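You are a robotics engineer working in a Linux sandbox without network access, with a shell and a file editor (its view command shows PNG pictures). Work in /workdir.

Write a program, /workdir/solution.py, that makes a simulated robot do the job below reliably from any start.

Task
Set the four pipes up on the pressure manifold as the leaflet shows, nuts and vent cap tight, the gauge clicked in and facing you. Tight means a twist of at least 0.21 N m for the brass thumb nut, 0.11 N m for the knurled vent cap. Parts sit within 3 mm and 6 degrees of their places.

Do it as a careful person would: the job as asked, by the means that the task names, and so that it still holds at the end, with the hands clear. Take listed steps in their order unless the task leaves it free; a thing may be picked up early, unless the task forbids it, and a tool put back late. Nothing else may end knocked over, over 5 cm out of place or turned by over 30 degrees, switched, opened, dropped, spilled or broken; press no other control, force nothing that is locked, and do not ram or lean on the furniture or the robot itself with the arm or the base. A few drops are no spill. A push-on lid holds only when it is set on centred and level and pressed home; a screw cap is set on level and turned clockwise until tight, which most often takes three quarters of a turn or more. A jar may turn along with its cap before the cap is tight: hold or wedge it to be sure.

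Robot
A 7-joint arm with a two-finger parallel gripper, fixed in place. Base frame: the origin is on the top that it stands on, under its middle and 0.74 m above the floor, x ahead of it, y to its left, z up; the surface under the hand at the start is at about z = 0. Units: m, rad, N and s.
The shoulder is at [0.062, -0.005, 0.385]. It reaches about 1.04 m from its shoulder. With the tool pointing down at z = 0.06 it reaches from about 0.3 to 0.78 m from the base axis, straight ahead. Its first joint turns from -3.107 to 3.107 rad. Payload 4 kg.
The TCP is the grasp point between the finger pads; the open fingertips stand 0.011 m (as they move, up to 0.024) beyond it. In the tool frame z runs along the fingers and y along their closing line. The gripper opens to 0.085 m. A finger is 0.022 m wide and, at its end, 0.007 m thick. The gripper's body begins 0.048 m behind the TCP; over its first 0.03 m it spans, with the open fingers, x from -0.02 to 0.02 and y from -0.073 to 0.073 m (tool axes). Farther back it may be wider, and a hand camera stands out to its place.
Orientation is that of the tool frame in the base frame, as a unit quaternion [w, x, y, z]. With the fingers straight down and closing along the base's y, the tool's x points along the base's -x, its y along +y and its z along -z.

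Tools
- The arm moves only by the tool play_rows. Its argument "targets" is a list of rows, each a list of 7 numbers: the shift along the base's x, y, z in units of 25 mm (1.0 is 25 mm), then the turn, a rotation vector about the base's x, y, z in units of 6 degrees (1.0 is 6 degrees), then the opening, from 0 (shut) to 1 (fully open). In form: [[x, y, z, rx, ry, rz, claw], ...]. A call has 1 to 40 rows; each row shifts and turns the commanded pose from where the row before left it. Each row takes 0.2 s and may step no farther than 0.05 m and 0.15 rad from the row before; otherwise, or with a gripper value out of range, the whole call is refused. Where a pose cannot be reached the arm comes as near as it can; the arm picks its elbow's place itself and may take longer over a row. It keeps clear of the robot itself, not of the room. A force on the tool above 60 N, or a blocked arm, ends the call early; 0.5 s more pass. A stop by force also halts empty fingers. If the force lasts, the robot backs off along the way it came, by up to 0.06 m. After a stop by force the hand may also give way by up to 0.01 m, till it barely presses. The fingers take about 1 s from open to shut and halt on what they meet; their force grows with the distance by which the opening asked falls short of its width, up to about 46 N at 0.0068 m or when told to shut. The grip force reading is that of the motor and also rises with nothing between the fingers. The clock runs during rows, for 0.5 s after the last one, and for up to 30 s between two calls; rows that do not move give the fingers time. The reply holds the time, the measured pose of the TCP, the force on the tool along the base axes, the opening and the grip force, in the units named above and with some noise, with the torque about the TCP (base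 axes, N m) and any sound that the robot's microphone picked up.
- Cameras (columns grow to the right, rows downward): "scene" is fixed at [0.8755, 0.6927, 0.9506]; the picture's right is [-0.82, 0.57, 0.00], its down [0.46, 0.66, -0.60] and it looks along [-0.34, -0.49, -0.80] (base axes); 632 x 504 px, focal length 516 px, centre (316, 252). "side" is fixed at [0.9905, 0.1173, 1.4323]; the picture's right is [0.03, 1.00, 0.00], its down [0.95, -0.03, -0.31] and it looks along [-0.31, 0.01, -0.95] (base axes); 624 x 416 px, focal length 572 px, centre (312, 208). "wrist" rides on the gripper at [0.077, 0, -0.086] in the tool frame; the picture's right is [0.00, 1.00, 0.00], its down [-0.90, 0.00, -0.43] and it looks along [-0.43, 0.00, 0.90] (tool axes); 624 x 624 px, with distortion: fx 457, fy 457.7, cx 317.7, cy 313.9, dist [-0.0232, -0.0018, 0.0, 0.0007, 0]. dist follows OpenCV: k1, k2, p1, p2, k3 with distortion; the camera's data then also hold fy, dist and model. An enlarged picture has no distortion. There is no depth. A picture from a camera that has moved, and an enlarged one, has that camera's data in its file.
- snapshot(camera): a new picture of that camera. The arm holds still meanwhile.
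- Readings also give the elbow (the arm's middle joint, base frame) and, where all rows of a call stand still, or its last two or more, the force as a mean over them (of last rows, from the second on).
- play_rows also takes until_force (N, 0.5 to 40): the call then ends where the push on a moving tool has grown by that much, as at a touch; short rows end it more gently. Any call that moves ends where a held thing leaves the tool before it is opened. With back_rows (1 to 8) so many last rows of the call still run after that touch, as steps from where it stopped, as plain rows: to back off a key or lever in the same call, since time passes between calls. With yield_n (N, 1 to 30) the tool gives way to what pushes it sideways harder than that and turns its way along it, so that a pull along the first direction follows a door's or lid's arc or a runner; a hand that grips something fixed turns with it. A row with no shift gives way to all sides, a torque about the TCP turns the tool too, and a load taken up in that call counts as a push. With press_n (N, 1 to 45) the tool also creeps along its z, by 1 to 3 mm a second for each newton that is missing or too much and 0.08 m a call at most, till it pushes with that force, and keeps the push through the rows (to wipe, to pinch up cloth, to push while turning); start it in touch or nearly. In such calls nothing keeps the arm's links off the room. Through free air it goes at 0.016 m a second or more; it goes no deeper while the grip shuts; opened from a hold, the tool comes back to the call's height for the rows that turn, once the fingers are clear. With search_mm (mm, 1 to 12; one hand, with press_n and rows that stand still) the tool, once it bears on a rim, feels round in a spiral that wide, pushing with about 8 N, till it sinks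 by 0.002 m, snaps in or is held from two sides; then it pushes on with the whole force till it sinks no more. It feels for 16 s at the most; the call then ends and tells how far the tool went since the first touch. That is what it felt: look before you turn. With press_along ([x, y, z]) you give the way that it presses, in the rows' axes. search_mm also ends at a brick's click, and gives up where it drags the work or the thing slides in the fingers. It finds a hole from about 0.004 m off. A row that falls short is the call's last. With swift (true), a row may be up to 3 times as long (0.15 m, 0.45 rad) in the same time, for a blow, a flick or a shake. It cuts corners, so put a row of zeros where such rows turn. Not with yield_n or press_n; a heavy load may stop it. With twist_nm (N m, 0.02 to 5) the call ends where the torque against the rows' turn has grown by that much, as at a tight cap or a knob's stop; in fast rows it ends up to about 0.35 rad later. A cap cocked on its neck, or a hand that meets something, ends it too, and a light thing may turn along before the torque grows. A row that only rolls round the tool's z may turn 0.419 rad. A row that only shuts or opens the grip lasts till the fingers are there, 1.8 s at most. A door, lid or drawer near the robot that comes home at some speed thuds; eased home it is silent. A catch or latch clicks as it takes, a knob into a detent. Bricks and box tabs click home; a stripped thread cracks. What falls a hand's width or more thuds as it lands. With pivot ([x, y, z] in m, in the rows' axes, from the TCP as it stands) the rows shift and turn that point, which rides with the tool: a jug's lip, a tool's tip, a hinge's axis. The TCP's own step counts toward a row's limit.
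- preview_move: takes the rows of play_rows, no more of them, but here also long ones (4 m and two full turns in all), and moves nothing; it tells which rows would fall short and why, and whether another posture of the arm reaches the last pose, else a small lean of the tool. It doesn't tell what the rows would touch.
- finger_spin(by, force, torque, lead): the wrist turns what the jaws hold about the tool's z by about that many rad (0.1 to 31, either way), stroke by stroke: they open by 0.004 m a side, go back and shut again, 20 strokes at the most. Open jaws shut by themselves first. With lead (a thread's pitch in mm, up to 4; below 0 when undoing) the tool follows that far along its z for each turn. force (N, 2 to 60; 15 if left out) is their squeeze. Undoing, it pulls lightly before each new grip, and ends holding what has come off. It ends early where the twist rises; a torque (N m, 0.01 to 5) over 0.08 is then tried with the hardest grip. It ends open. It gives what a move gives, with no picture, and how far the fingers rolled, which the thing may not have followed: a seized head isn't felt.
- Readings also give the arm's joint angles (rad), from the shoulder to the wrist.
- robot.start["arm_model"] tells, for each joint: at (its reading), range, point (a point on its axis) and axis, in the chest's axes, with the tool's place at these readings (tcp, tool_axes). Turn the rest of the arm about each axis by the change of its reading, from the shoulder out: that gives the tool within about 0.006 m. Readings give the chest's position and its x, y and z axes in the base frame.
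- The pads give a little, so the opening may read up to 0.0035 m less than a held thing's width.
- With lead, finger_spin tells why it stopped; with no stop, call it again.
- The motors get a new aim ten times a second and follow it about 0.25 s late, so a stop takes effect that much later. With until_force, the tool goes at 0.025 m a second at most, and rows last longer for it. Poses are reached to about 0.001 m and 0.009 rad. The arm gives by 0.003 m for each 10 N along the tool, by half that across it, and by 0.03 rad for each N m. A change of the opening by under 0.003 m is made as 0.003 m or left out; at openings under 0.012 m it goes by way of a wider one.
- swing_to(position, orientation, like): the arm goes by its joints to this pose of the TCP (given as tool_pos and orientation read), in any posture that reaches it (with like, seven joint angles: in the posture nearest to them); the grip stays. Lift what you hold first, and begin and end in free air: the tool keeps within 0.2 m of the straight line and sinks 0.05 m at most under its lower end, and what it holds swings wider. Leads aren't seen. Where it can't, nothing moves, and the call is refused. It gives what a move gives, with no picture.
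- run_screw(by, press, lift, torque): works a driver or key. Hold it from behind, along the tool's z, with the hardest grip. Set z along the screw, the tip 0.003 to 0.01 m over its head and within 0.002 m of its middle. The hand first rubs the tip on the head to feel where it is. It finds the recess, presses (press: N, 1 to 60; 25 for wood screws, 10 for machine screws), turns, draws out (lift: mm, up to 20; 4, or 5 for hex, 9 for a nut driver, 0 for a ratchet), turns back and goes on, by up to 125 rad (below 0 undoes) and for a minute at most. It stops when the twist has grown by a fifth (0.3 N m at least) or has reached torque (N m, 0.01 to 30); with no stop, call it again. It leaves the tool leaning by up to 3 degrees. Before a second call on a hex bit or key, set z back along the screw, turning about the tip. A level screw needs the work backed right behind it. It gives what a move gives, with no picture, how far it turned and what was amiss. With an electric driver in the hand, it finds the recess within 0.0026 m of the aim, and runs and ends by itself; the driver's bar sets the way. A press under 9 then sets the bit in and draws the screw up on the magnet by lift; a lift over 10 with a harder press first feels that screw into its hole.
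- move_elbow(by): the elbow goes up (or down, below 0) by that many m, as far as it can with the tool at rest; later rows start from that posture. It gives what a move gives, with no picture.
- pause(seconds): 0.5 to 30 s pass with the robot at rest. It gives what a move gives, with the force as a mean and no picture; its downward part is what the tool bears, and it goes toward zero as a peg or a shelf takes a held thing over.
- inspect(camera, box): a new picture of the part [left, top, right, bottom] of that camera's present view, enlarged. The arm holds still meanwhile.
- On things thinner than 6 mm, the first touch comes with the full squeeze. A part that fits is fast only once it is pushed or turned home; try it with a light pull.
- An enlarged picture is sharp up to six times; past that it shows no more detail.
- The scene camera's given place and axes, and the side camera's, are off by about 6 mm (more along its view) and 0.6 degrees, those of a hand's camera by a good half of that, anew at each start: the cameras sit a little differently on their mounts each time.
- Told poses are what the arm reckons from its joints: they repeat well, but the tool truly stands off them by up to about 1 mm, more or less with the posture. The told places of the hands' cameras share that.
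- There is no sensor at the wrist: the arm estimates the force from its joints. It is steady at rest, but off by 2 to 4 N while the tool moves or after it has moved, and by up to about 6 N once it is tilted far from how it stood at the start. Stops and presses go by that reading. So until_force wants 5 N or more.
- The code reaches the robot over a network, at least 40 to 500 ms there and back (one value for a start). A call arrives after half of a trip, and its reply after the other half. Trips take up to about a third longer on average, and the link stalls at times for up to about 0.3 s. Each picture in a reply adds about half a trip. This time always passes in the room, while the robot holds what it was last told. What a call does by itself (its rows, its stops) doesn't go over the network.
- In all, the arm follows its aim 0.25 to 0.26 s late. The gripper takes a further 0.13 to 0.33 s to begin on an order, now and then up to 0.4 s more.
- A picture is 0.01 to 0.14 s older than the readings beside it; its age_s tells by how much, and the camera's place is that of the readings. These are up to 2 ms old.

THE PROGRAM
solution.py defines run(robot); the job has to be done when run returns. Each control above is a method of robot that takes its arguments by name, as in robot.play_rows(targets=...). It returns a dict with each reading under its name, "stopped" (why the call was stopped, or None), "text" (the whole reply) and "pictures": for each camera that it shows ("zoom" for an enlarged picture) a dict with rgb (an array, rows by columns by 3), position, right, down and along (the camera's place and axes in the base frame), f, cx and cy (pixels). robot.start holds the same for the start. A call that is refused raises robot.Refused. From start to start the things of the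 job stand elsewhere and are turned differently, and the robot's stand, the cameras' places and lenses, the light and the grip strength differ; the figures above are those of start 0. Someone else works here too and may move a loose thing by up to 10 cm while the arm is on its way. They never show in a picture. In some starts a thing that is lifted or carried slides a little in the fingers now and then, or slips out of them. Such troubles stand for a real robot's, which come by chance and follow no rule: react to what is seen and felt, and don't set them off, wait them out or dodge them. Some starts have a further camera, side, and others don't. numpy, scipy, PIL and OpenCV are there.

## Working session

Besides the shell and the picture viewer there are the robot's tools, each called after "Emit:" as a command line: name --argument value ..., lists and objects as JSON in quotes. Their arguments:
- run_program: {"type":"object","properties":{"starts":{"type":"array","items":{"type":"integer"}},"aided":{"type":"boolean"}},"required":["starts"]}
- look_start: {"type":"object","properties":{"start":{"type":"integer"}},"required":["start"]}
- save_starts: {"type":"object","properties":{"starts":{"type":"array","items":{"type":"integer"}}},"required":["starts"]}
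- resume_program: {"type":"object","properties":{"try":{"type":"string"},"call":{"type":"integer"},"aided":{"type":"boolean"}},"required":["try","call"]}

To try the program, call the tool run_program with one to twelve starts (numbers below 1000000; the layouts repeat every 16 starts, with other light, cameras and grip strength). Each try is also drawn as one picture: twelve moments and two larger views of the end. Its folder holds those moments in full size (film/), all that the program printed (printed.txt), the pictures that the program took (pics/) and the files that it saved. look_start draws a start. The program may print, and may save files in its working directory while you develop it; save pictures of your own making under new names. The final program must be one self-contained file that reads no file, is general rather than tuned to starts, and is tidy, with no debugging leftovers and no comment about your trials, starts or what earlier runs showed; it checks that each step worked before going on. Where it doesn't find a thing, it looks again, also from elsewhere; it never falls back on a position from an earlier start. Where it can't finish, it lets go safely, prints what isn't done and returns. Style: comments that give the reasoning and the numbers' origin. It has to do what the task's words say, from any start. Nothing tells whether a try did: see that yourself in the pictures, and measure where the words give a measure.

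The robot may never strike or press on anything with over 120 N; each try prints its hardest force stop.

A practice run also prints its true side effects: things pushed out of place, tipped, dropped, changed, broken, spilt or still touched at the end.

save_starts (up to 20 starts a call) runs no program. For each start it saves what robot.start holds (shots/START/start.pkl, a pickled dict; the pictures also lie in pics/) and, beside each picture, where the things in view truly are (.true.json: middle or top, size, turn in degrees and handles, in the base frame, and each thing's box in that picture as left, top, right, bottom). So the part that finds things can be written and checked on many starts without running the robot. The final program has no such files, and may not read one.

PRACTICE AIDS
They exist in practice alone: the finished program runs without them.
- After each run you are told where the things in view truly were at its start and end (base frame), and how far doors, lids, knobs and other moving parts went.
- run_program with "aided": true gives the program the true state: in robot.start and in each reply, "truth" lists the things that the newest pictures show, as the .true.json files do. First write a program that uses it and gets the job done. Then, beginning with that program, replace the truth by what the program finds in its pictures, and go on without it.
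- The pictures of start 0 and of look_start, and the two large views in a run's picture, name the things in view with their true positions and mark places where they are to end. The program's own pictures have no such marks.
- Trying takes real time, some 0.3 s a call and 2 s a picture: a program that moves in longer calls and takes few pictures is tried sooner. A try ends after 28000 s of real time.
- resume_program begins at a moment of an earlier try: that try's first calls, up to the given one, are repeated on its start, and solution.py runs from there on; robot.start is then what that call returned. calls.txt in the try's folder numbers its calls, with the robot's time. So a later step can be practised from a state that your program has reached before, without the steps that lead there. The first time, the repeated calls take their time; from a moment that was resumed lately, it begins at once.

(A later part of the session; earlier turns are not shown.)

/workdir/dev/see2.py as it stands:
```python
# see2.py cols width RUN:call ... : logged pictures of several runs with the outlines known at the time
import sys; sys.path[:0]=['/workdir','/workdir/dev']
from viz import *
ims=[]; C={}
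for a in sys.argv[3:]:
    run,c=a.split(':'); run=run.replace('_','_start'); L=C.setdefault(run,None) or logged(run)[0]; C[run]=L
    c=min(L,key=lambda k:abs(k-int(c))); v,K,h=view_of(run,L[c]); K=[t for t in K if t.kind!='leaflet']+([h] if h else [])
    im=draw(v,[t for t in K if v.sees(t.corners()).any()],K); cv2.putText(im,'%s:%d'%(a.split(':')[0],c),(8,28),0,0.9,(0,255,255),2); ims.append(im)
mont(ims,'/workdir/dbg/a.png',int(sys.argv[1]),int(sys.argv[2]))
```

Emit:
run_program --starts '[65,66,67,69,71,72,73,75,76,77,78,80]' --aided true

```text
start 65: the program ran to its end; ended at 2226 s after 1187 calls; force stops 0; side effects: none; picture: runs/047_start65/film.png
truly, at the start (base frame, m): pressure manifold middle [0.511, 0.041, 0.077], turned 88.0 degrees; flat gasket middle [0.605, -0.185, 0.022], turned 90.0 degrees; blue test pipe middle [0.625, -0.437, 0.045], turned 78.0 degrees; brass stopper middle [0.453, -0.371, 0.028], turned 86.0 degrees; flat gasket middle [0.535, -0.185, 0.022], turned 90.0 degrees; green test pipe middle [0.672, -0.322, 0.045], turned 95.0 degrees; brass stopper middle [0.535, -0.26, 0.028], turned 90.0 degrees; flat gasket middle [0.465, -0.185, 0.022], turned 90.0 degrees; black test pipe middle [0.411, -0.249, 0.053], turned -177.0 degrees; brass stopper middle [0.465, -0.26, 0.028], turned 90.0 degrees; flat gasket middle [0.395, -0.185, 0.022], turned 90.0 degrees; yellow test pipe middle [0.507, -0.33, 0.053], turned 113.0 degrees; brass stopper middle [0.489, -0.427, 0.02], turned 70.0 degrees; clamp yoke middle [0.5, 0.295, 0.025], turned 180.0 degrees; brass thumb nut middle [0.619, 0.1, 0.008], turned -43.0 degrees; brass thumb nut middle [0.506, 0.352, 0.016], turned -33.0 degrees
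truly, at the end (base frame, m): pressure manifold middle [0.511, 0.041, 0.077], turned 88.0 degrees; flat gasket middle [0.485, -0.033, 0.023], turned 75.0 degrees; blue test pipe middle [0.485, -0.032, 0.07], turned 35.0 degrees; brass stopper middle [0.487, 0.067, 0.122], turned -118.0 degrees; flat gasket middle [0.486, 0.017, 0.023], turned -37.0 degrees; green test pipe middle [0.486, 0.017, 0.07], turned -169.0 degrees; brass stopper middle [0.485, -0.032, 0.122], turned 57.0 degrees; flat gasket middle [0.487, 0.067, 0.023], turned -105.0 degrees; black test pipe middle [0.487, 0.067, 0.07], turned -72.0 degrees; brass stopper middle [0.487, 0.017, 0.122], turned -149.0 degrees; flat gasket middle [0.488, 0.117, 0.023], turned 173.0 degrees; yellow test pipe middle [0.489, 0.117, 0.07], turned -133.0 degrees; brass stopper middle [0.49, 0.116, 0.122], turned -171.0 degrees; clamp yoke middle [0.487, 0.041, 0.134], turned -92.0 degrees; brass thumb nut middle [0.483, -0.076, 0.147], turned -123.0 degrees; brass thumb nut middle [0.49, 0.16, 0.147], turned -101.0 degrees
[1186] DONE

start 66: the program ran to its end; ended at 2045 s after 1246 calls; force stops 0; side effects: none; picture: runs/047_start66/film.png
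truly, at the start (base frame, m): pressure manifold middle [0.523, 0.17, 0.077], turned 135.0 degrees; flat gasket middle [0.771, 0.085, 0.022], turned 135.0 degrees; blue test pipe middle [0.848, 0.053, 0.053], turned -16.0 degrees; brass stopper middle [0.722, 0.203, 0.02], turned 117.0 degrees; flat gasket middle [0.721, 0.036, 0.022], turned 135.0 degrees; green test pipe middle [0.947, -0.126, 0.045], turned 154.0 degrees; brass stopper middle [0.774, -0.017, 0.028], turned 135.0 degrees; flat gasket middle [0.672, -0.014, 0.022], turned 135.0 degrees; black test pipe middle [0.646, 0.265, 0.045], turned -41.0 degrees; brass stopper middle [0.747, -0.081, 0.028], turned 48.0 degrees; flat gasket middle [0.622, -0.063, 0.022], turned 135.0 degrees; yellow test pipe middle [0.752, -0.254, 0.045], turned 140.0 degrees; brass stopper middle [0.85, -0.226, 0.02], turned -167.0 degrees; clamp yoke middle [0.347, 0.359, 0.025], turned -135.0 degrees; brass thumb nut middle [0.514, 0.324, 0.008], turned -20.0 degrees; brass thumb nut middle [0.297, 0.446, 0.017], turned -171.0 degrees
truly, at the end (base frame, m): pressure manifold middle [0.523, 0.17, 0.077], turned 135.0 degrees; flat gasket middle [0.489, 0.171, 0.023], turned -46.0 degrees; blue test pipe middle [0.56, 0.101, 0.07], turned -62.0 degrees; brass stopper middle [0.525, 0.136, 0.122], turned 64.0 degrees; flat gasket middle [0.454, 0.206, 0.023], turned 169.0 degrees; green test pipe middle [0.524, 0.135, 0.07], turned 48.0 degrees; brass stopper middle [0.49, 0.171, 0.122], turned 73.0 degrees; flat gasket middle [0.525, 0.135, 0.023], turned 129.0 degrees; black test pipe middle [0.489, 0.171, 0.07], turned -86.0 degrees; brass stopper middle [0.454, 0.206, 0.122], turned 44.0 degrees; flat gasket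 middle [0.56, 0.101, 0.023], turned -124.0 degrees; yellow test pipe middle [0.454, 0.206, 0.07], turned -63.0 degrees; brass stopper middle [0.56, 0.101, 0.122], turned 144.0 degrees; clamp yoke middle [0.506, 0.154, 0.134], turned 135.0 degrees; brass thumb nut middle [0.59, 0.07, 0.147], turned -127.0 degrees; brass thumb nut middle [0.423, 0.236, 0.147], turned -115.0 degrees
[1245] DONE

start 67: the program ran to its end; ended at 2208 s after 1245 calls; force stops 0; side effects: none; picture: runs/047_start67/film.png
truly, at the start (base frame, m): pressure manifold middle [0.53, 0.113, 0.077], turned 137.0 degrees; flat gasket middle [0.771, 0.014, 0.022], turned 135.0 degrees; blue test pipe middle [0.958, -0.115, 0.045], turned -52.0 degrees; brass stopper middle [0.695, -0.356, 0.02], turned -4.0 degrees; flat gasket middle [0.721, -0.035, 0.022], turned 135.0 degrees; green test pipe middle [0.932, -0.169, 0.045], turned -9.0 degrees; brass stopper middle [0.774, -0.088, 0.028], turned 135.0 degrees; flat gasket middle [0.672, -0.085, 0.022], turned 135.0 degrees; black test pipe middle [0.721, 0.089, 0.045], turned -149.0 degrees; brass stopper middle [0.725, -0.138, 0.028], turned 135.0 degrees; flat gasket middle [0.622, -0.134, 0.022], turned 135.0 degrees; yellow test pipe middle [0.797, -0.343, 0.045], turned -37.0 degrees; brass stopper middle [0.623, 0.151, 0.02], turned 46.0 degrees; clamp yoke middle [0.358, 0.288, 0.025], turned -133.0 degrees; brass thumb nut middle [0.375, 0.482, 0.012], turned 68.0 degrees; brass thumb nut middle [0.3, 0.398, 0.016], turned 175.0 degrees
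truly, at the end (base frame, m): pressure manifold middle [0.53, 0.113, 0.077], turned 137.0 degrees; flat gasket middle [0.568, 0.044, 0.023], turned 117.0 degrees; blue test pipe middle [0.568, 0.045, 0.07], turned -138.0 degrees; brass stopper middle [0.568, 0.045, 0.122], turned -20.0 degrees; flat gasket middle [0.495, 0.113, 0.023], turned -158.0 degrees; green test pipe middle [0.531, 0.079, 0.07], turned -68.0 degrees; brass stopper middle [0.495, 0.113, 0.122], turned 80.0 degrees; flat gasket middle [0.459, 0.147, 0.023], turned -150.0 degrees; black test pipe middle [0.495, 0.113, 0.07], turned -179.0 degrees; brass stopper middle [0.459, 0.147, 0.122], turned 112.0 degrees; flat gasket middle [0.532, 0.079, 0.023], turned 93.0 degrees; yellow test pipe middle [0.459, 0.147, 0.07], turned 129.0 degrees; brass stopper middle [0.531, 0.079, 0.122], turned -29.0 degrees; clamp yoke middle [0.513, 0.096, 0.134], turned 137.0 degrees; brass thumb nut middle [0.599, 0.015, 0.147], turned 13.0 degrees; brass thumb nut middle [0.427, 0.176, 0.147], turned 80.0 degrees
[1244] DONE

start 69: the program ran to its end; ended at 2583 s after 1407 calls; force stops 0; side effects: none; picture: runs/047_start69/film.png
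truly, at the start (base frame, m): pressure manifold middle [0.518, 0.199, 0.077], turned 131.0 degrees; flat gasket middle [0.771, 0.085, 0.022], turned 135.0 degrees; blue test pipe middle [0.63, 0.249, 0.045], turned -146.0 degrees; brass stopper middle [0.919, -0.17, 0.02], turned -35.0 degrees; flat gasket middle [0.721, 0.036, 0.022], turned 135.0 degrees; green test pipe middle [0.95, -0.118, 0.045], turned 58.0 degrees; brass stopper middle [0.774, -0.017, 0.028], turned 135.0 degrees; flat gasket middle [0.672, -0.014, 0.022], turned 135.0 degrees; black test pipe middle [0.68, -0.257, 0.015], turned 135.0 degrees; brass stopper middle [0.724, -0.096, 0.028], turned 173.0 degrees; flat gasket middle [0.622, -0.063, 0.022], turned 135.0 degrees; yellow test pipe middle [0.817, -0.239, 0.045], turned -116.0 degrees; brass stopper middle [0.636, -0.206, 0.02], turned -40.0 degrees; clamp yoke middle [0.339, 0.359, 0.025], turned -139.0 degrees; brass thumb nut middle [0.39, 0.19, 0.008], turned 40.0 degrees; brass thumb nut middle [0.307, 0.456, 0.016], turned 131.0 degrees
truly, at the end (base frame, m): pressure manifold middle [0.518, 0.198, 0.077], turned 131.0 degrees; flat gasket middle [0.516, 0.164, 0.023], turned 147.0 degrees; blue test pipe middle [0.549, 0.126, 0.07], turned 166.0 degrees; brass stopper middle [0.549, 0.126, 0.122], turned -79.0 degrees; flat gasket middle [0.451, 0.239, 0.023], turned 164.0 degrees; green test pipe middle [0.516, 0.164, 0.07], turned 110.0 degrees; brass stopper middle [0.451, 0.239, 0.122], turned 108.0 degrees; flat gasket middle [0.484, 0.202, 0.023], turned -91.0 degrees; black test pipe middle [0.483, 0.201, 0.07], turned 144.0 degrees; brass stopper middle [0.483, 0.202, 0.122], turned 140.0 degrees; flat gasket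 middle [0.549, 0.126, 0.023], turned 75.0 degrees; yellow test pipe middle [0.451, 0.239, 0.07], turned 24.0 degrees; brass stopper middle [0.517, 0.164, 0.122], turned -62.0 degrees; clamp yoke middle [0.5, 0.183, 0.134], turned 131.0 degrees; brass thumb nut middle [0.578, 0.094, 0.147], turned -6.0 degrees; brass thumb nut middle [0.422, 0.271, 0.147], turned 84.0 degrees
[758] stopper on port 1: the stopper is no longer where it was; trying again.
[1406] DONE

start 71: the program ran to its end; ended at 919 s after 576 calls; force stops 0; side effects: none; picture: runs/047_start71/film.png
truly, at the start (base frame, m): pressure manifold middle [0.49, 0.05, 0.077], turned 90.0 degrees; flat gasket middle [0.605, -0.185, 0.022], turned 90.0 degrees; blue test pipe middle [0.674, -0.368, 0.045], turned -54.0 degrees; brass stopper middle [0.5, -0.406, 0.019], turned 178.0 degrees; flat gasket middle [0.535, -0.185, 0.022], turned 90.0 degrees; green test pipe middle [0.509, -0.12, 0.045], turned -107.0 degrees; brass stopper middle [0.535, -0.26, 0.028], turned 90.0 degrees; flat gasket middle [0.465, -0.185, 0.022], turned 90.0 degrees; black test pipe middle [0.642, 0.084, 0.045], turned 120.0 degrees; brass stopper middle [0.463, -0.276, 0.028], turned 169.0 degrees; flat gasket middle [0.395, -0.185, 0.022], turned 90.0 degrees; yellow test pipe middle [0.619, -0.069, 0.045], turned -89.0 degrees; brass stopper middle [0.445, -0.449, 0.02], turned -108.0 degrees; clamp yoke middle [0.528, 0.301, 0.025], turned -176.0 degrees; brass thumb nut middle [0.633, 0.369, 0.016], turned -137.0 degrees; brass thumb nut middle [0.521, 0.364, 0.016], turned -117.0 degrees
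truly, at the end (base frame, m): pressure manifold middle [0.49, 0.05, 0.077], turned 90.0 degrees; flat gasket middle [0.466, 0.025, 0.023], turned 84.0 degrees; blue test pipe middle [0.674, -0.368, 0.045], turned -54.0 degrees; brass stopper middle [0.5, -0.406, 0.019], turned 177.0 degrees; flat gasket middle [0.527, -0.198, 0.022], turned 92.0 degrees; green test pipe middle [0.509, -0.12, 0.045], turned -107.0 degrees; brass stopper middle [0.53, -0.273, 0.028], turned 92.0 degrees; flat gasket middle [0.45, 0.073, 0.039], turned 88.0 degrees; black test pipe middle [0.642, 0.084, 0.045], turned 120.0 degrees; brass stopper middle [0.459, -0.292, 0.028], turned 171.0 degrees; flat gasket middle [0.466, -0.025, 0.023], turned 95.0 degrees; yellow test pipe middle [0.619, -0.069, 0.045], turned -89.0 degrees; brass stopper middle [0.445, -0.449, 0.02], turned -108.0 degrees; clamp yoke middle [0.528, 0.301, 0.025], turned -176.0 degrees; brass thumb nut middle [0.633, 0.369, 0.016], turned -137.0 degrees; brass thumb nut middle [0.521, 0.364, 0.016], turned -117.0 degrees
[352] gasket on port 3: the gasket isn't round its port; trying again.
[376] gasket on port 3: there is no room to grip the gasket; trying again.
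[400] gasket on port 3: there is no room to grip the gasket; trying again.
[425] gasket on port 3: there is no room to grip the gasket; trying again.
[450] gasket on port 3: there is no room to grip the gasket; trying again.
[475] gasket on port 3: there is no room to grip the gasket; trying again.
[500] gasket on port 3: there is no room to grip the gasket; trying again.
[525] gasket on port 3: there is no room to grip the gasket; trying again.
[550] gasket on port 3: there is no room to grip the gasket; trying again.
[575] GIVING UP there is no room to grip the gasket

start 72: the program ran to its end; ended at 2037 s after 1280 calls; force stops 0; side effects: none; picture: runs/047_start72/film.png
truly, at the start (base frame, m): pressure manifold middle [0.505, 0.278, 0.077], turned 88.0 degrees; flat gasket middle [0.605, 0.015, 0.022], turned 90.0 degrees; blue test pipe middle [0.671, -0.011, 0.045], turned 144.0 degrees; brass stopper middle [0.423, -0.267, 0.02], turned -73.0 degrees; flat gasket middle [0.535, 0.015, 0.022], turned 90.0 degrees; green test pipe middle [0.423, -0.156, 0.053], turned -126.0 degrees; brass stopper middle [0.535, -0.06, 0.028], turned 90.0 degrees; flat gasket middle [0.465, 0.015, 0.022], turned 90.0 degrees; black test pipe middle [0.608, -0.168, 0.053], turned -148.0 degrees; brass stopper middle [0.467, -0.095, 0.028], turned 32.0 degrees; flat gasket middle [0.395, 0.015, 0.022], turned 90.0 degrees; yellow test pipe middle [0.678, -0.115, 0.045], turned 27.0 degrees; brass stopper middle [0.552, 0.097, 0.02], turned 91.0 degrees; clamp yoke middle [0.501, 0.495, 0.025], turned -179.0 degrees; brass thumb nut middle [0.66, 0.258, 0.008], turned 56.0 degrees; brass thumb nut middle [0.539, 0.59, 0.016], turned 91.0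 degrees
truly, at the end (base frame, m): pressure manifold middle [0.505, 0.278, 0.077], turned 88.0 degrees; flat gasket middle [0.483, 0.354, 0.023], turned -90.0 degrees; blue test pipe middle [0.477, 0.204, 0.07], turned -144.0 degrees; brass stopper middle [0.477, 0.204, 0.122], turned 24.0 degrees; flat gasket middle [0.482, 0.305, 0.023], turned 174.0 degrees; green test pipe middle [0.48, 0.254, 0.07], turned -33.0 degrees; brass stopper middle [0.482, 0.304, 0.122], turned 176.0 degrees; flat gasket middle [0.48, 0.255, 0.023], turned 122.0 degrees; black test pipe middle [0.482, 0.304, 0.07], turned -61.0 degrees; brass stopper middle [0.484, 0.354, 0.122], turned 73.0 degrees; flat gasket middle [0.478, 0.204, 0.023], turned 128.0 degrees; yellow test pipe middle [0.483, 0.354, 0.07], turned 128.0 degrees; brass stopper middle [0.48, 0.255, 0.122], turned 101.0 degrees; clamp yoke middle [0.481, 0.279, 0.134], turned -92.0 degrees; brass thumb nut middle [0.476, 0.161, 0.147], turned -17.0 degrees; brass thumb nut middle [0.485, 0.397, 0.147], turned 98.0 degrees
[1279] DONE

start 73: the program ran to its end; ended at 2490 s after 1497 calls; force stops 0; side effects: none; picture: runs/047_start73/film.png
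truly, at the start (base frame, m): pressure manifold middle [0.511, -0.025, 0.077], turned 96.0 degrees; flat gasket middle [0.605, -0.285, 0.022], turned 90.0 degrees; blue test pipe middle [0.641, -0.396, 0.053], turned -123.0 degrees; brass stopper middle [0.629, -0.143, 0.02], turned 18.0 degrees; flat gasket middle [0.535, -0.285, 0.022], turned 90.0 degrees; green test pipe middle [0.481, -0.53, 0.045], turned -34.0 degrees; brass stopper middle [0.524, -0.368, 0.028], turned -32.0 degrees; flat gasket middle [0.465, -0.285, 0.022], turned 90.0 degrees; black test pipe middle [0.679, -0.3, 0.045], turned -176.0 degrees; brass stopper middle [0.454, -0.366, 0.028], turned 58.0 degrees; flat gasket middle [0.395, -0.285, 0.022], turned 90.0 degrees; yellow test pipe middle [0.355, -0.543, 0.045], turned 180.0 degrees; brass stopper middle [0.304, -0.392, 0.02], turned 136.0 degrees; clamp yoke middle [0.495, 0.199, 0.025], turned 178.0 degrees; brass thumb nut middle [0.492, 0.36, 0.016], turned -60.0 degrees; brass thumb nut middle [0.53, 0.255, 0.016], turned 51.0 degrees
truly, at the end (base frame, m): pressure manifold middle [0.511, -0.025, 0.077], turned 96.0 degrees; flat gasket middle [0.479, 0.048, 0.023], turned -100.0 degrees; blue test pipe middle [0.495, -0.101, 0.07], turned -179.0 degrees; brass stopper middle [0.495, -0.102, 0.122], turned -18.0 degrees; flat gasket middle [0.484, -0.002, 0.023], turned 127.0 degrees; green test pipe middle [0.49, -0.052, 0.07], turned -49.0 degrees; brass stopper middle [0.484, -0.003, 0.122], turned -64.0 degrees; flat gasket middle [0.49, -0.052, 0.023], turned -42.0 degrees; black test pipe middle [0.484, -0.003, 0.07], turned 140.0 degrees; brass stopper middle [0.479, 0.047, 0.122], turned 26.0 degrees; flat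 gasket middle [0.495, -0.101, 0.023], turned 60.0 degrees; yellow test pipe middle [0.479, 0.047, 0.07], turned -36.0 degrees; brass stopper middle [0.49, -0.052, 0.122], turned 125.0 degrees; clamp yoke middle [0.488, -0.028, 0.134], turned 96.0 degrees; brass thumb nut middle [0.5, -0.145, 0.147], turned -179.0 degrees; brass thumb nut middle [0.474, 0.09, 0.147], turned -29.0 degrees
[183] Looking round: the manifold or the leaflet is nowhere to be seen; trying again.
[1066] right nut, and both nuts tight: the nut is no longer where it was; trying again.
[1496] DONE

start 75: the program ran to its end; ended at 1998 s after 1185 calls; force stops 0; side effects: none; picture: runs/047_start75/film.png
truly, at the start (base frame, m): pressure manifold middle [0.49, 0.15, 0.077], turned 90.0 degrees; flat gasket middle [0.605, -0.085, 0.022], turned 90.0 degrees; blue test pipe middle [0.311, -0.238, 0.045], turned -115.0 degrees; brass stopper middle [0.627, 0.123, 0.02], turned 165.0 degrees; flat gasket middle [0.535, -0.085, 0.022], turned 90.0 degrees; green test pipe middle [0.348, -0.329, 0.045], turned -6.0 degrees; brass stopper middle [0.535, -0.16, 0.028], turned 90.0 degrees; flat gasket middle [0.465, -0.085, 0.022], turned 90.0 degrees; black test pipe middle [0.601, 0.054, 0.045], turned 73.0 degrees; brass stopper middle [0.465, -0.16, 0.028], turned 90.0 degrees; flat gasket middle [0.395, -0.085, 0.022], turned 90.0 degrees; yellow test pipe middle [0.495, -0.321, 0.015], turned 27.0 degrees; brass stopper middle [0.455, -0.382, 0.02], turned 101.0 degrees; clamp yoke middle [0.493, 0.376, 0.025], turned 172.0 degrees; brass thumb nut middle [0.562, 0.526, 0.016], turned -29.0 degrees; brass thumb nut middle [0.545, 0.464, 0.016], turned 82.0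 degrees
truly, at the end (base frame, m): pressure manifold middle [0.49, 0.15, 0.077], turned 90.0 degrees; flat gasket middle [0.466, 0.125, 0.023], turned 49.0 degrees; blue test pipe middle [0.466, 0.075, 0.07], turned -6.0 degrees; brass stopper middle [0.466, 0.126, 0.122], turned -131.0 degrees; flat gasket middle [0.466, 0.226, 0.023], turned -89.0 degrees; green test pipe middle [0.466, 0.125, 0.07], turned 114.0 degrees; brass stopper middle [0.466, 0.225, 0.122], turned -176.0 degrees; flat gasket middle [0.466, 0.175, 0.023], turned 156.0 degrees; black test pipe middle [0.466, 0.175, 0.07], turned 133.0 degrees; brass stopper middle [0.466, 0.175, 0.122], turned -166.0 degrees; flat gasket middle [0.466, 0.075, 0.023], turned 114.0 degrees; yellow test pipe middle [0.466, 0.225, 0.07], turned 12.0 degrees; brass stopper middle [0.466, 0.075, 0.122], turned -154.0 degrees; clamp yoke middle [0.466, 0.15, 0.134], turned -90.0 degrees; brass thumb nut middle [0.466, 0.268, 0.147], turned 34.0 degrees; brass thumb nut middle [0.466, 0.032, 0.147], turned -49.0 degrees
[1184] DONE

start 76: the program ran to its end; ended at 2762 s after 1481 calls; force stops 0; side effects: none; picture: runs/047_start76/film.png
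truly, at the start (base frame, m): pressure manifold middle [0.504, 0.266, 0.077], turned 91.0 degrees; flat gasket middle [0.605, 0.015, 0.022], turned 90.0 degrees; blue test pipe middle [0.526, -0.253, 0.045], turned -65.0 degrees; brass stopper middle [0.614, 0.236, 0.02], turned 166.0 degrees; flat gasket middle [0.535, 0.015, 0.022], turned 90.0 degrees; green test pipe middle [0.463, -0.222, 0.045], turned -45.0 degrees; brass stopper middle [0.535, -0.06, 0.028], turned 90.0 degrees; flat gasket middle [0.465, 0.015, 0.022], turned 90.0 degrees; black test pipe middle [0.642, -0.133, 0.053], turned -17.0 degrees; brass stopper middle [0.464, -0.095, 0.028], turned -64.0 degrees; flat gasket middle [0.395, 0.015, 0.022], turned 90.0 degrees; yellow test pipe middle [0.601, -0.238, 0.045], turned -63.0 degrees; brass stopper middle [0.657, 0.116, 0.02], turned 35.0 degrees; clamp yoke middle [0.5, 0.501, 0.025], turned -179.0 degrees; brass thumb nut middle [0.55, 0.637, 0.016], turned -137.0 degrees; brass thumb nut middle [0.547, 0.563, 0.016], turned -119.0 degrees
truly, at the end (base frame, m): pressure manifold middle [0.504, 0.266, 0.077], turned 91.0 degrees; flat gasket middle [0.48, 0.291, 0.023], turned -82.0 degrees; blue test pipe middle [0.481, 0.19, 0.07], turned 27.0 degrees; brass stopper middle [0.482, 0.19, 0.122], turned -160.0 degrees; flat gasket middle [0.478, 0.34, 0.023], turned -141.0 degrees; green test pipe middle [0.481, 0.24, 0.07], turned 65.0 degrees; brass stopper middle [0.479, 0.34, 0.122], turned -178.0 degrees; flat gasket middle [0.48, 0.241, 0.023], turned 117.0 degrees; black test pipe middle [0.479, 0.29, 0.07], turned 71.0 degrees; brass stopper middle [0.479, 0.29, 0.122], turned 10.0 degrees; flat gasket middle [0.482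, 0.191, 0.023], turned 149.0 degrees; yellow test pipe middle [0.478, 0.34, 0.07], turned 36.0 degrees; brass stopper middle [0.481, 0.24, 0.122], turned 98.0 degrees; clamp yoke middle [0.48, 0.265, 0.134], turned -89.0 degrees; brass thumb nut middle [0.482, 0.148, 0.147], turned 72.0 degrees; brass thumb nut middle [0.478, 0.384, 0.147], turned -156.0 degrees
[184] Looking round: the manifold or the leaflet is nowhere to be seen; trying again.
[959] yoke: the arm stopped: stopped in row 5: the held thing left the tool; the commanded pose is now the measured one; trying again.
[1480] DONE

start 77: the program ran to its end; ended at 2346 s after 1240 calls; force stops 0; side effects: none; picture: runs/047_start77/film.png
truly, at the start (base frame, m): pressure manifold middle [0.506, 0.133, 0.077], turned 92.0 degrees; flat gasket middle [0.605, -0.135, 0.022], turned 90.0 degrees; blue test pipe middle [0.39, -0.219, 0.053], turned -114.0 degrees; brass stopper middle [0.635, -0.185, 0.028], turned 93.0 degrees; flat gasket middle [0.535, -0.135, 0.022], turned 90.0 degrees; green test pipe middle [0.517, -0.407, 0.045], turned -76.0 degrees; brass stopper middle [0.535, -0.21, 0.028], turned 90.0 degrees; flat gasket middle [0.465, -0.135, 0.022], turned 90.0 degrees; black test pipe middle [0.637, 0.084, 0.045], turned -109.0 degrees; brass stopper middle [0.503, -0.265, 0.028], turned 96.0 degrees; flat gasket middle [0.395, -0.135, 0.022], turned 90.0 degrees; yellow test pipe middle [0.353, -0.378, 0.045], turned -140.0 degrees; brass stopper middle [0.598, -0.041, 0.02], turned 97.0 degrees; clamp yoke middle [0.5, 0.345, 0.025], turned 180.0 degrees; brass thumb nut middle [0.48, 0.522, 0.013], turned 6.0 degrees; brass thumb nut middle [0.535, 0.404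, 0.016], turned -49.0 degrees
truly, at the end (base frame, m): pressure manifold middle [0.506, 0.133, 0.077], turned 92.0 degrees; flat gasket middle [0.479, 0.207, 0.023], turned 2.0 degrees; blue test pipe middle [0.485, 0.057, 0.07], turned -20.0 degrees; brass stopper middle [0.483, 0.108, 0.122], turned -167.0 degrees; flat gasket middle [0.481, 0.157, 0.023], turned 73.0 degrees; green test pipe middle [0.482, 0.108, 0.07], turned 35.0 degrees; brass stopper middle [0.481, 0.158, 0.122], turned 144.0 degrees; flat gasket middle [0.483, 0.107, 0.023], turned 95.0 degrees; black test pipe middle [0.481, 0.158, 0.07], turned -42.0 degrees; brass stopper middle [0.479, 0.208, 0.122], turned -151.0 degrees; flat gasket middle [0.485, 0.057, 0.023], turned -60.0 degrees; yellow test pipe middle [0.479, 0.207, 0.07], turned -26.0 degrees; brass stopper middle [0.485, 0.057, 0.122], turned 160.0 degrees; clamp yoke middle [0.483, 0.132, 0.134], turned -88.0 degrees; brass thumb nut middle [0.477, 0.25, 0.147], turned 55.0 degrees; brass thumb nut middle [0.487, 0.014, 0.147], turned 92.0 degrees
[1239] DONE

start 78: the program ran to its end; ended at 2141 s after 1237 calls; force stops 0; side effects: none; picture: runs/047_start78/film.png
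truly, at the start (base frame, m): pressure manifold middle [0.543, -0.219, 0.077], turned -139.0 degrees; flat gasket middle [0.438, -0.417, 0.022], turned 45.0 degrees; blue test pipe middle [0.121, -0.304, 0.045], turned -179.0 degrees; brass stopper middle [0.215, -0.566, 0.02], turned -73.0 degrees; flat gasket middle [0.389, -0.368, 0.022], turned 45.0 degrees; green test pipe middle [0.239, -0.335, 0.053], turned 156.0 degrees; brass stopper middle [0.322, -0.445, 0.028], turned -108.0 degrees; flat gasket middle [0.339, -0.318, 0.022], turned 45.0 degrees; black test pipe middle [0.095, -0.417, 0.045], turned 147.0 degrees; brass stopper middle [0.286, -0.371, 0.028], turned 45.0 degrees; flat gasket middle [0.29, -0.269, 0.022], turned 45.0 degrees; yellow test pipe middle [0.159, -0.519, 0.045], turned 146.0 degrees; brass stopper middle [0.37, -0.578, 0.02], turned -170.0 degrees; clamp yoke middle [0.68, -0.05, 0.025], turned 136.0 degrees; brass thumb nut middle [0.864, 0.024, 0.011], turned 144.0 degrees; brass thumb nut middle [0.734, -0.021, 0.016], turned 69.0 degrees
truly, at the end (base frame, m): pressure manifold middle [0.543, -0.219, 0.077], turned -139.0 degrees; flat gasket middle [0.616, -0.187, 0.023], turned -121.0 degrees; blue test pipe middle [0.616, -0.188, 0.07], turned 142.0 degrees; brass stopper middle [0.578, -0.221, 0.122], turned 32.0 degrees; flat gasket middle [0.578, -0.221, 0.023], turned -143.0 degrees; green test pipe middle [0.578, -0.221, 0.07], turned -123.0 degrees; brass stopper middle [0.541, -0.253, 0.122], turned -31.0 degrees; flat gasket middle [0.502, -0.286, 0.023], turned -15.0 degrees; black test pipe middle [0.54, -0.253, 0.07], turned -116.0 degrees; brass stopper middle [0.503, -0.286, 0.122], turned 134.0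 degrees; flat gasket middle [0.54, -0.253, 0.023], turned -54.0 degrees; yellow test pipe middle [0.502, -0.286, 0.07], turned -112.0 degrees; brass stopper middle [0.616, -0.188, 0.122], turned -93.0 degrees; clamp yoke middle [0.559, -0.237, 0.134], turned -139.0 degrees; brass thumb nut middle [0.648, -0.16, 0.147], turned 172.0 degrees; brass thumb nut middle [0.47, -0.314, 0.147], turned 32.0 degrees
[1236] DONE

start 80: the program ran to its end; ended at 1985 s after 1184 calls; force stops 1, the hardest at 60 N; side effects: none; picture: runs/047_start80/film.png
truly, at the start (base frame, m): pressure manifold middle [0.507, 0.24, 0.077], turned 90.0 degrees; flat gasket middle [0.605, 0.015, 0.022], turned 90.0 degrees; blue test pipe middle [0.41, -0.096, 0.053], turned 16.0 degrees; brass stopper middle [0.648, -0.236, 0.02], turned 160.0 degrees; flat gasket middle [0.535, 0.015, 0.022], turned 90.0 degrees; green test pipe middle [0.429, -0.226, 0.045], turned 55.0 degrees; brass stopper middle [0.535, -0.06, 0.028], turned 90.0 degrees; flat gasket middle [0.465, 0.015, 0.022], turned 90.0 degrees; black test pipe middle [0.514, -0.256, 0.045], turned 76.0 degrees; brass stopper middle [0.473, -0.11, 0.028], turned 39.0 degrees; flat gasket middle [0.395, 0.015, 0.022], turned 90.0 degrees; yellow test pipe middle [0.289, -0.096, 0.015], turned 92.0 degrees; brass stopper middle [0.616, 0.118, 0.02], turned -135.0 degrees; clamp yoke middle [0.526, 0.494, 0.025], turned -178.0 degrees; brass thumb nut middle [0.534, 0.412, 0.008], turned -18.0 degrees; brass thumb nut middle [0.53, 0.545, 0.016], turned -176.0 degrees
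truly, at the end (base frame, m): pressure manifold middle [0.507, 0.24, 0.077], turned 90.0 degrees; flat gasket middle [0.483, 0.165, 0.023], turned 80.0 degrees; blue test pipe middle [0.483, 0.165, 0.07], turned 102.0 degrees; brass stopper middle [0.483, 0.165, 0.122], turned -122.0 degrees; flat gasket middle [0.484, 0.315, 0.023], turned -115.0 degrees; green test pipe middle [0.483, 0.215, 0.07], turned 163.0 degrees; brass stopper middle [0.484, 0.314, 0.122], turned 179.0 degrees; flat gasket middle [0.483, 0.264, 0.023], turned -57.0 degrees; black test pipe middle [0.484, 0.264, 0.07], turned 173.0 degrees; brass stopper middle [0.484, 0.265, 0.122], turned 132.0 degrees; flat gasket middle [0.484, 0.214, 0.023], turned 80.0 degrees; yellow test pipe middle [0.484, 0.315, 0.07], turned -47.0 degrees; brass stopper middle [0.483, 0.215, 0.122], turned -68.0 degrees; clamp yoke middle [0.483, 0.239, 0.134], turned -91.0 degrees; brass thumb nut middle [0.483, 0.122, 0.147], turned -170.0 degrees; brass thumb nut middle [0.484, 0.358, 0.147], turned -158.0 degrees
[1183] DONE
```

```bash
cd /workdir; sed -n '/== gasket on port 2/,$p' runs/047_start71/dev.txt | head -32 | cut -c1-150; grep -B5 -A3 "passed its limit" runs/047_start80/dev.txt | cut -c1-150; python dev/see2.py 4 400 047_71:333 047_71:339 047_71:345 047_71:352 047_71:365 047_71:367 047_71:369 047_71:375
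```

```text
[242 395s] == gasket on port 2 (real 660 cpu 56 rss 334)
[251 406s] examined gasket [465.9, -188.7, 22.3] tilt 0.2 err [-0.1, -0.7, 0.3] tilt 0
[260 437s]   TRUTH new place flat gasket [527.0, -198.0, 22.0] tilt 0
[260 437s]   TRUTH new place brass stopper [530.0, -273.0, 28.0] tilt 0
[260 437s]   TRUTH new place brass stopper [459.0, -292.0, 28.0] tilt 0
[261 438s]   pushed, opening 52.0
[272 450s]   track gasket tray [-5.7, -11.0] 2.47 sup 0.65
[272 450s] examined gasket [438.7, -201.8, 19.4] tilt 33.2 err [-0.3, -0.8, 0.4] tilt 33
[272 450s]   plan gasket lean 10 gap 2.5 > lean 30 goal
[283 470s]   in hand gasket w 4.8 moved [3.5, 1.7, -4.2] [0.2, 0.2, -0.1] sup 0.72
[287 479s]   in hand gasket w 4.8 moved [-0.0, -0.4, 0.0] [0.1, -0.6, -0.0] sup 0.79
[288 479s]   track manifold [-0.8, -1.0] -0.06 sup 0.56
[297 492s]   hanging [1.0, 15.4] tilt 37.2 err [0.9, -0.7, 1.8] tilt 38
[306 515s]   pushed, opening 50.0
[307 515s]   hanging [2.0, 14.4] tilt 37.6 err [-0.2, -0.7, 0.7] tilt 38
[318 536s]   pushed, opening 50.0
[319 536s]   hanging [2.0, 14.7] tilt 37.7 err [-0.2, -0.7, 1.0] tilt 38
[330 558s]   pushed, opening 50.0
[331 558s]   hanging [1.9, 13.9] tilt 37.4 err [-0.1, -0.6, 0.2] tilt 38
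[342 579s]   pushed, opening 50.0
[343 579s]   hanging [2.0, 14.5] tilt 37.5 err [-0.2, -0.6, 0.9] tilt 38
[351 596s]   pushed, opening 50.0
[352 596s] >> gasket on port 3: the gasket isn't round its port; trying again.
[352 596s] RECOVER held None w 50.0 tool [466.0, 73.0, 90.0]
[359 608s]   track manifold [0.6, 0.9] 0.04 sup 0.58
[359 608s] reviewed; undone ['gasket on port 3']
[367 617s]   track manifold [0.3, -0.1] -0.01 sup 0.66
[376 630s]   track manifold [-0.2, -0.1] 0.0 sup 0.64
[376 630s] examined gasket [449.9, 72.1, 39.5] tilt 88.5 err [-0.1, -0.9, 0.5] tilt 90
[376 630s]   plan gasket None
[376 630s] >> gasket on port 3: there is no room to grip the gasket; trying again.
[376 630s] RECOVER held None w 84.8 tool [465.0, 99.0, 179.0]
[1155 1948s]   in hand gauge w 47.9 moved [0.4, -1.3, -0.0] [0.1, -0.0, 0.1] sup 0.88
[1156 1948s]   track manifold [-0.3, 0.7] 0.07 sup 0.69
[1162 1957s]   STOP row 10: force F [1.9, 1.4, 5.5]
[1169 1965s]   track manifold [-0.3, 0.1] -0.01 sup 0.60
[1174 1973s]   STOP row 14: force F [0.9, -0.3, 3.5]
[1175 1974s]   STOP row 5: the force on the tool passed its limit at 60 N (the readings are from after the sto F [0.3, 1.4, 4.8]
[1175 1974s]   SOUND [('heard', 'snap')]
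[1177 1976s]   confirm gauge aside 0.1 over 0.0 turned 0.7 sup 0.87 
[1177 1976s] == gauge (real 4280 cpu 115 rss 337)
```

View /workdir/dbg/a.png

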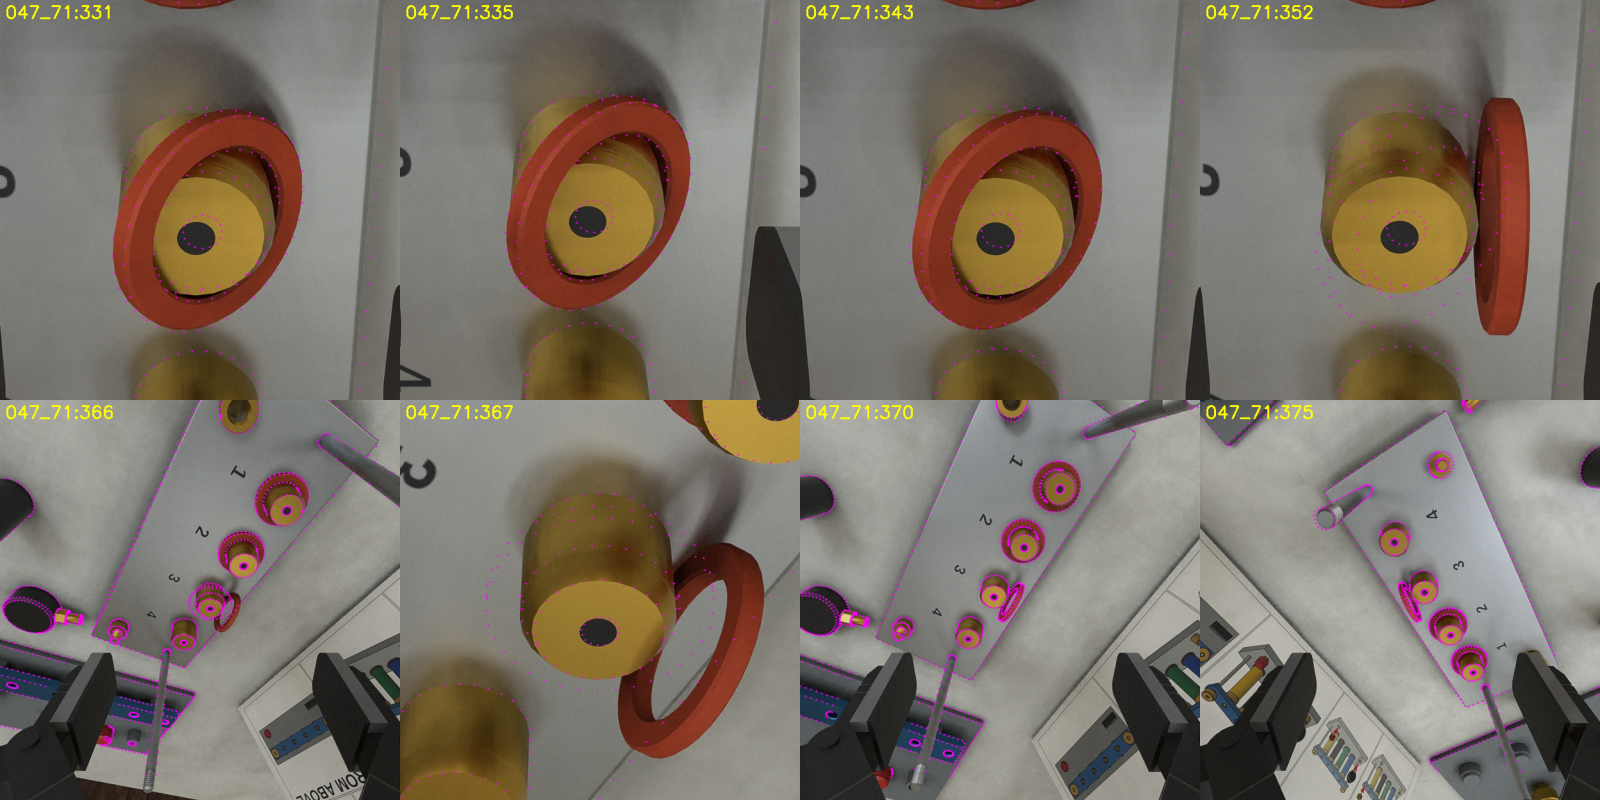

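```bash
cd /workdir; wc -l src/*.py; cat src/65_gasket.py
```

```text
    19 src/00_head.py
   173 src/10_geom.py
   217 src/20_arm.py
   169 src/25_parts.py
    76 src/30_view.py
   155 src/35_fit.py
   195 src/40_search.py
    74 src/45_room.py
   105 src/47_grips.py
    72 src/48_plans.py
   326 src/50_bench.py
   189 src/60_hands.py
    69 src/65_gasket.py
    30 src/67_thread.py
   441 src/70_job.py
  2310 total
# ---------------------------------------------------------------------------
# Pushing a gasket with one pad
# ---------------------------------------------------------------------------

# A gasket lies on a ledge, 12 mm over the tray, round a boss that fills its
# bore. One pad presses 1.5 mm into its rim and lifts that side over the boss.
# These are the pad's places: ahead of the rim, and its tip's height over the
# gasket's underside (mm).
LIFT = ((-2, -6.5), (1.5, -6.5))
# The gasket then tips forward by 37 degrees. Pushed level, the rubber would dig in like a
# strut and shove the tray, so the pad goes on in downward strokes that lever its front up.
SHOVE = ((6, 5), (10, 5), (9.5, 7.5), (14, 5), (13, 7.5), (17.5, 5), (16.5, 7), (21, 5), (20, 6.5), (24, 5), (36, 5))
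# Likewise for lifting the low side of one that hangs steeply on its port, till it is level over it.
RIGHTING = ((-3, -18), (1.5, -18), (0.5, -1), (-4, -1))

Push = collections.namedtuple("Push", "cost tools opening landing")


def slope(gasket):
    """The sine of a gasket's tilt, and the heading in which it falls."""
    downhill = gasket.at[:2, 2] * np.sign(gasket.at[2, 2])
    return np.hypot(*downhill), heading(downhill)


def on_peg(gasket):
    """Whether it lies level on its ledge, or has tipped by 32 to 46 degrees and still hangs round the boss."""
    tilt = slope(gasket)[0]
    return gasket.centre()[2] > 0.018 and (tilt < 0.2 or 0.53 < tilt < 0.72)


def pushes(frame, path, landing, cost, terrain, openings):
    """Each way to take a pad along a path. The frame lies under the gasket's middle, with x ahead."""
    # The hand may lean along the pad's face, where the arm's reach calls for it.
    for side, lean, opening in itertools.product((-1, 1), (0, 0.12, -0.12, 0.24, -0.24), openings):
        rot = turn((lean, 0, 0)) @ turn(UP * side * np.pi / 2) @ DOWN
        tools = np.array([frame @ pose(np.array([x - 18.5, 0, z]) * MM + (opening / 2, 0, 0) - rot[:, 2] * tip(opening), rot)
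                          for x, z in path])
        swept = np.array([tools[0], tools[2], *blend(tools[2], tools[-1], 0.011)])
        total = (cost + 3 * abs(lean) + (terrain.strain(swept) + 0.3 * posture(raised(swept, 0.13))[2]).max()
                 + terrain.cramp(raised(swept, 1.5 * MM), opening).max())
        if np.isfinite(total):
            yield Push(total, tools, opening, landing)


def flicks(gasket, others):
    """Ways to push the gasket off its peg, the best first."""
    terrain, found = Terrain(others, gasket.centre()), []
    (grips, costs), (tilt, downhill) = grips_of("gasket"), slope(gasket)
    # One that has tipped has come about 15 mm from its peg's middle.
    path, yaws, foot = ((SHOVE, downhill + np.radians([0, -15, 15]), (-0.015, 0, 0.5 * MM)) if tilt > 0.2
                        else (LIFT + SHOVE, np.radians(np.arange(0, 360, 15)), (0, 0, -1.5 * MM)))
    for yaw in yaws:
        frame = pose(gasket.centre(), turn(UP * yaw)) @ pose(foot)
        # It lands with its front on the tray and its back on the ledge.
        landing = frame @ pose((0.031, 0, -0.006), turn((0, 0.35, 0)))
        spots = apply(frame, [(0.033 + r * np.cos(a), r * np.sin(a), 0) for r in (0, 0.011, 0.022) for a in np.linspace(-2, 2, 13)])
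        if terrain.under(spots, 2 * MM).max() < 0.012:
            cost = (Access("gasket", grips, landing, terrain).costs + costs).min() + 0.5 * np.ptp(terrain.under(spots)) / TRAY_TOP
            found += pushes(frame, path, landing, cost, terrain, [0.052])
    return sorted(found, key=lambda push: push.cost)


def rightings(gasket, over_port, others):
    """Ways to level a gasket that hangs steeply on its port, the best first."""
    terrain, uphill, found = Terrain(others, gasket.centre()), slope(gasket)[1] + np.pi, []
    for aside in np.radians(np.arange(-45, 46, 15)):
        frame = pose(over_port[:3, 3], turn(UP * (uphill + aside)))
        found += pushes(frame, RIGHTING, gasket.at, 2 * aside ** 2, terrain, (0.041, 0.05))
    return sorted(found, key=lambda push: push.cost)
```

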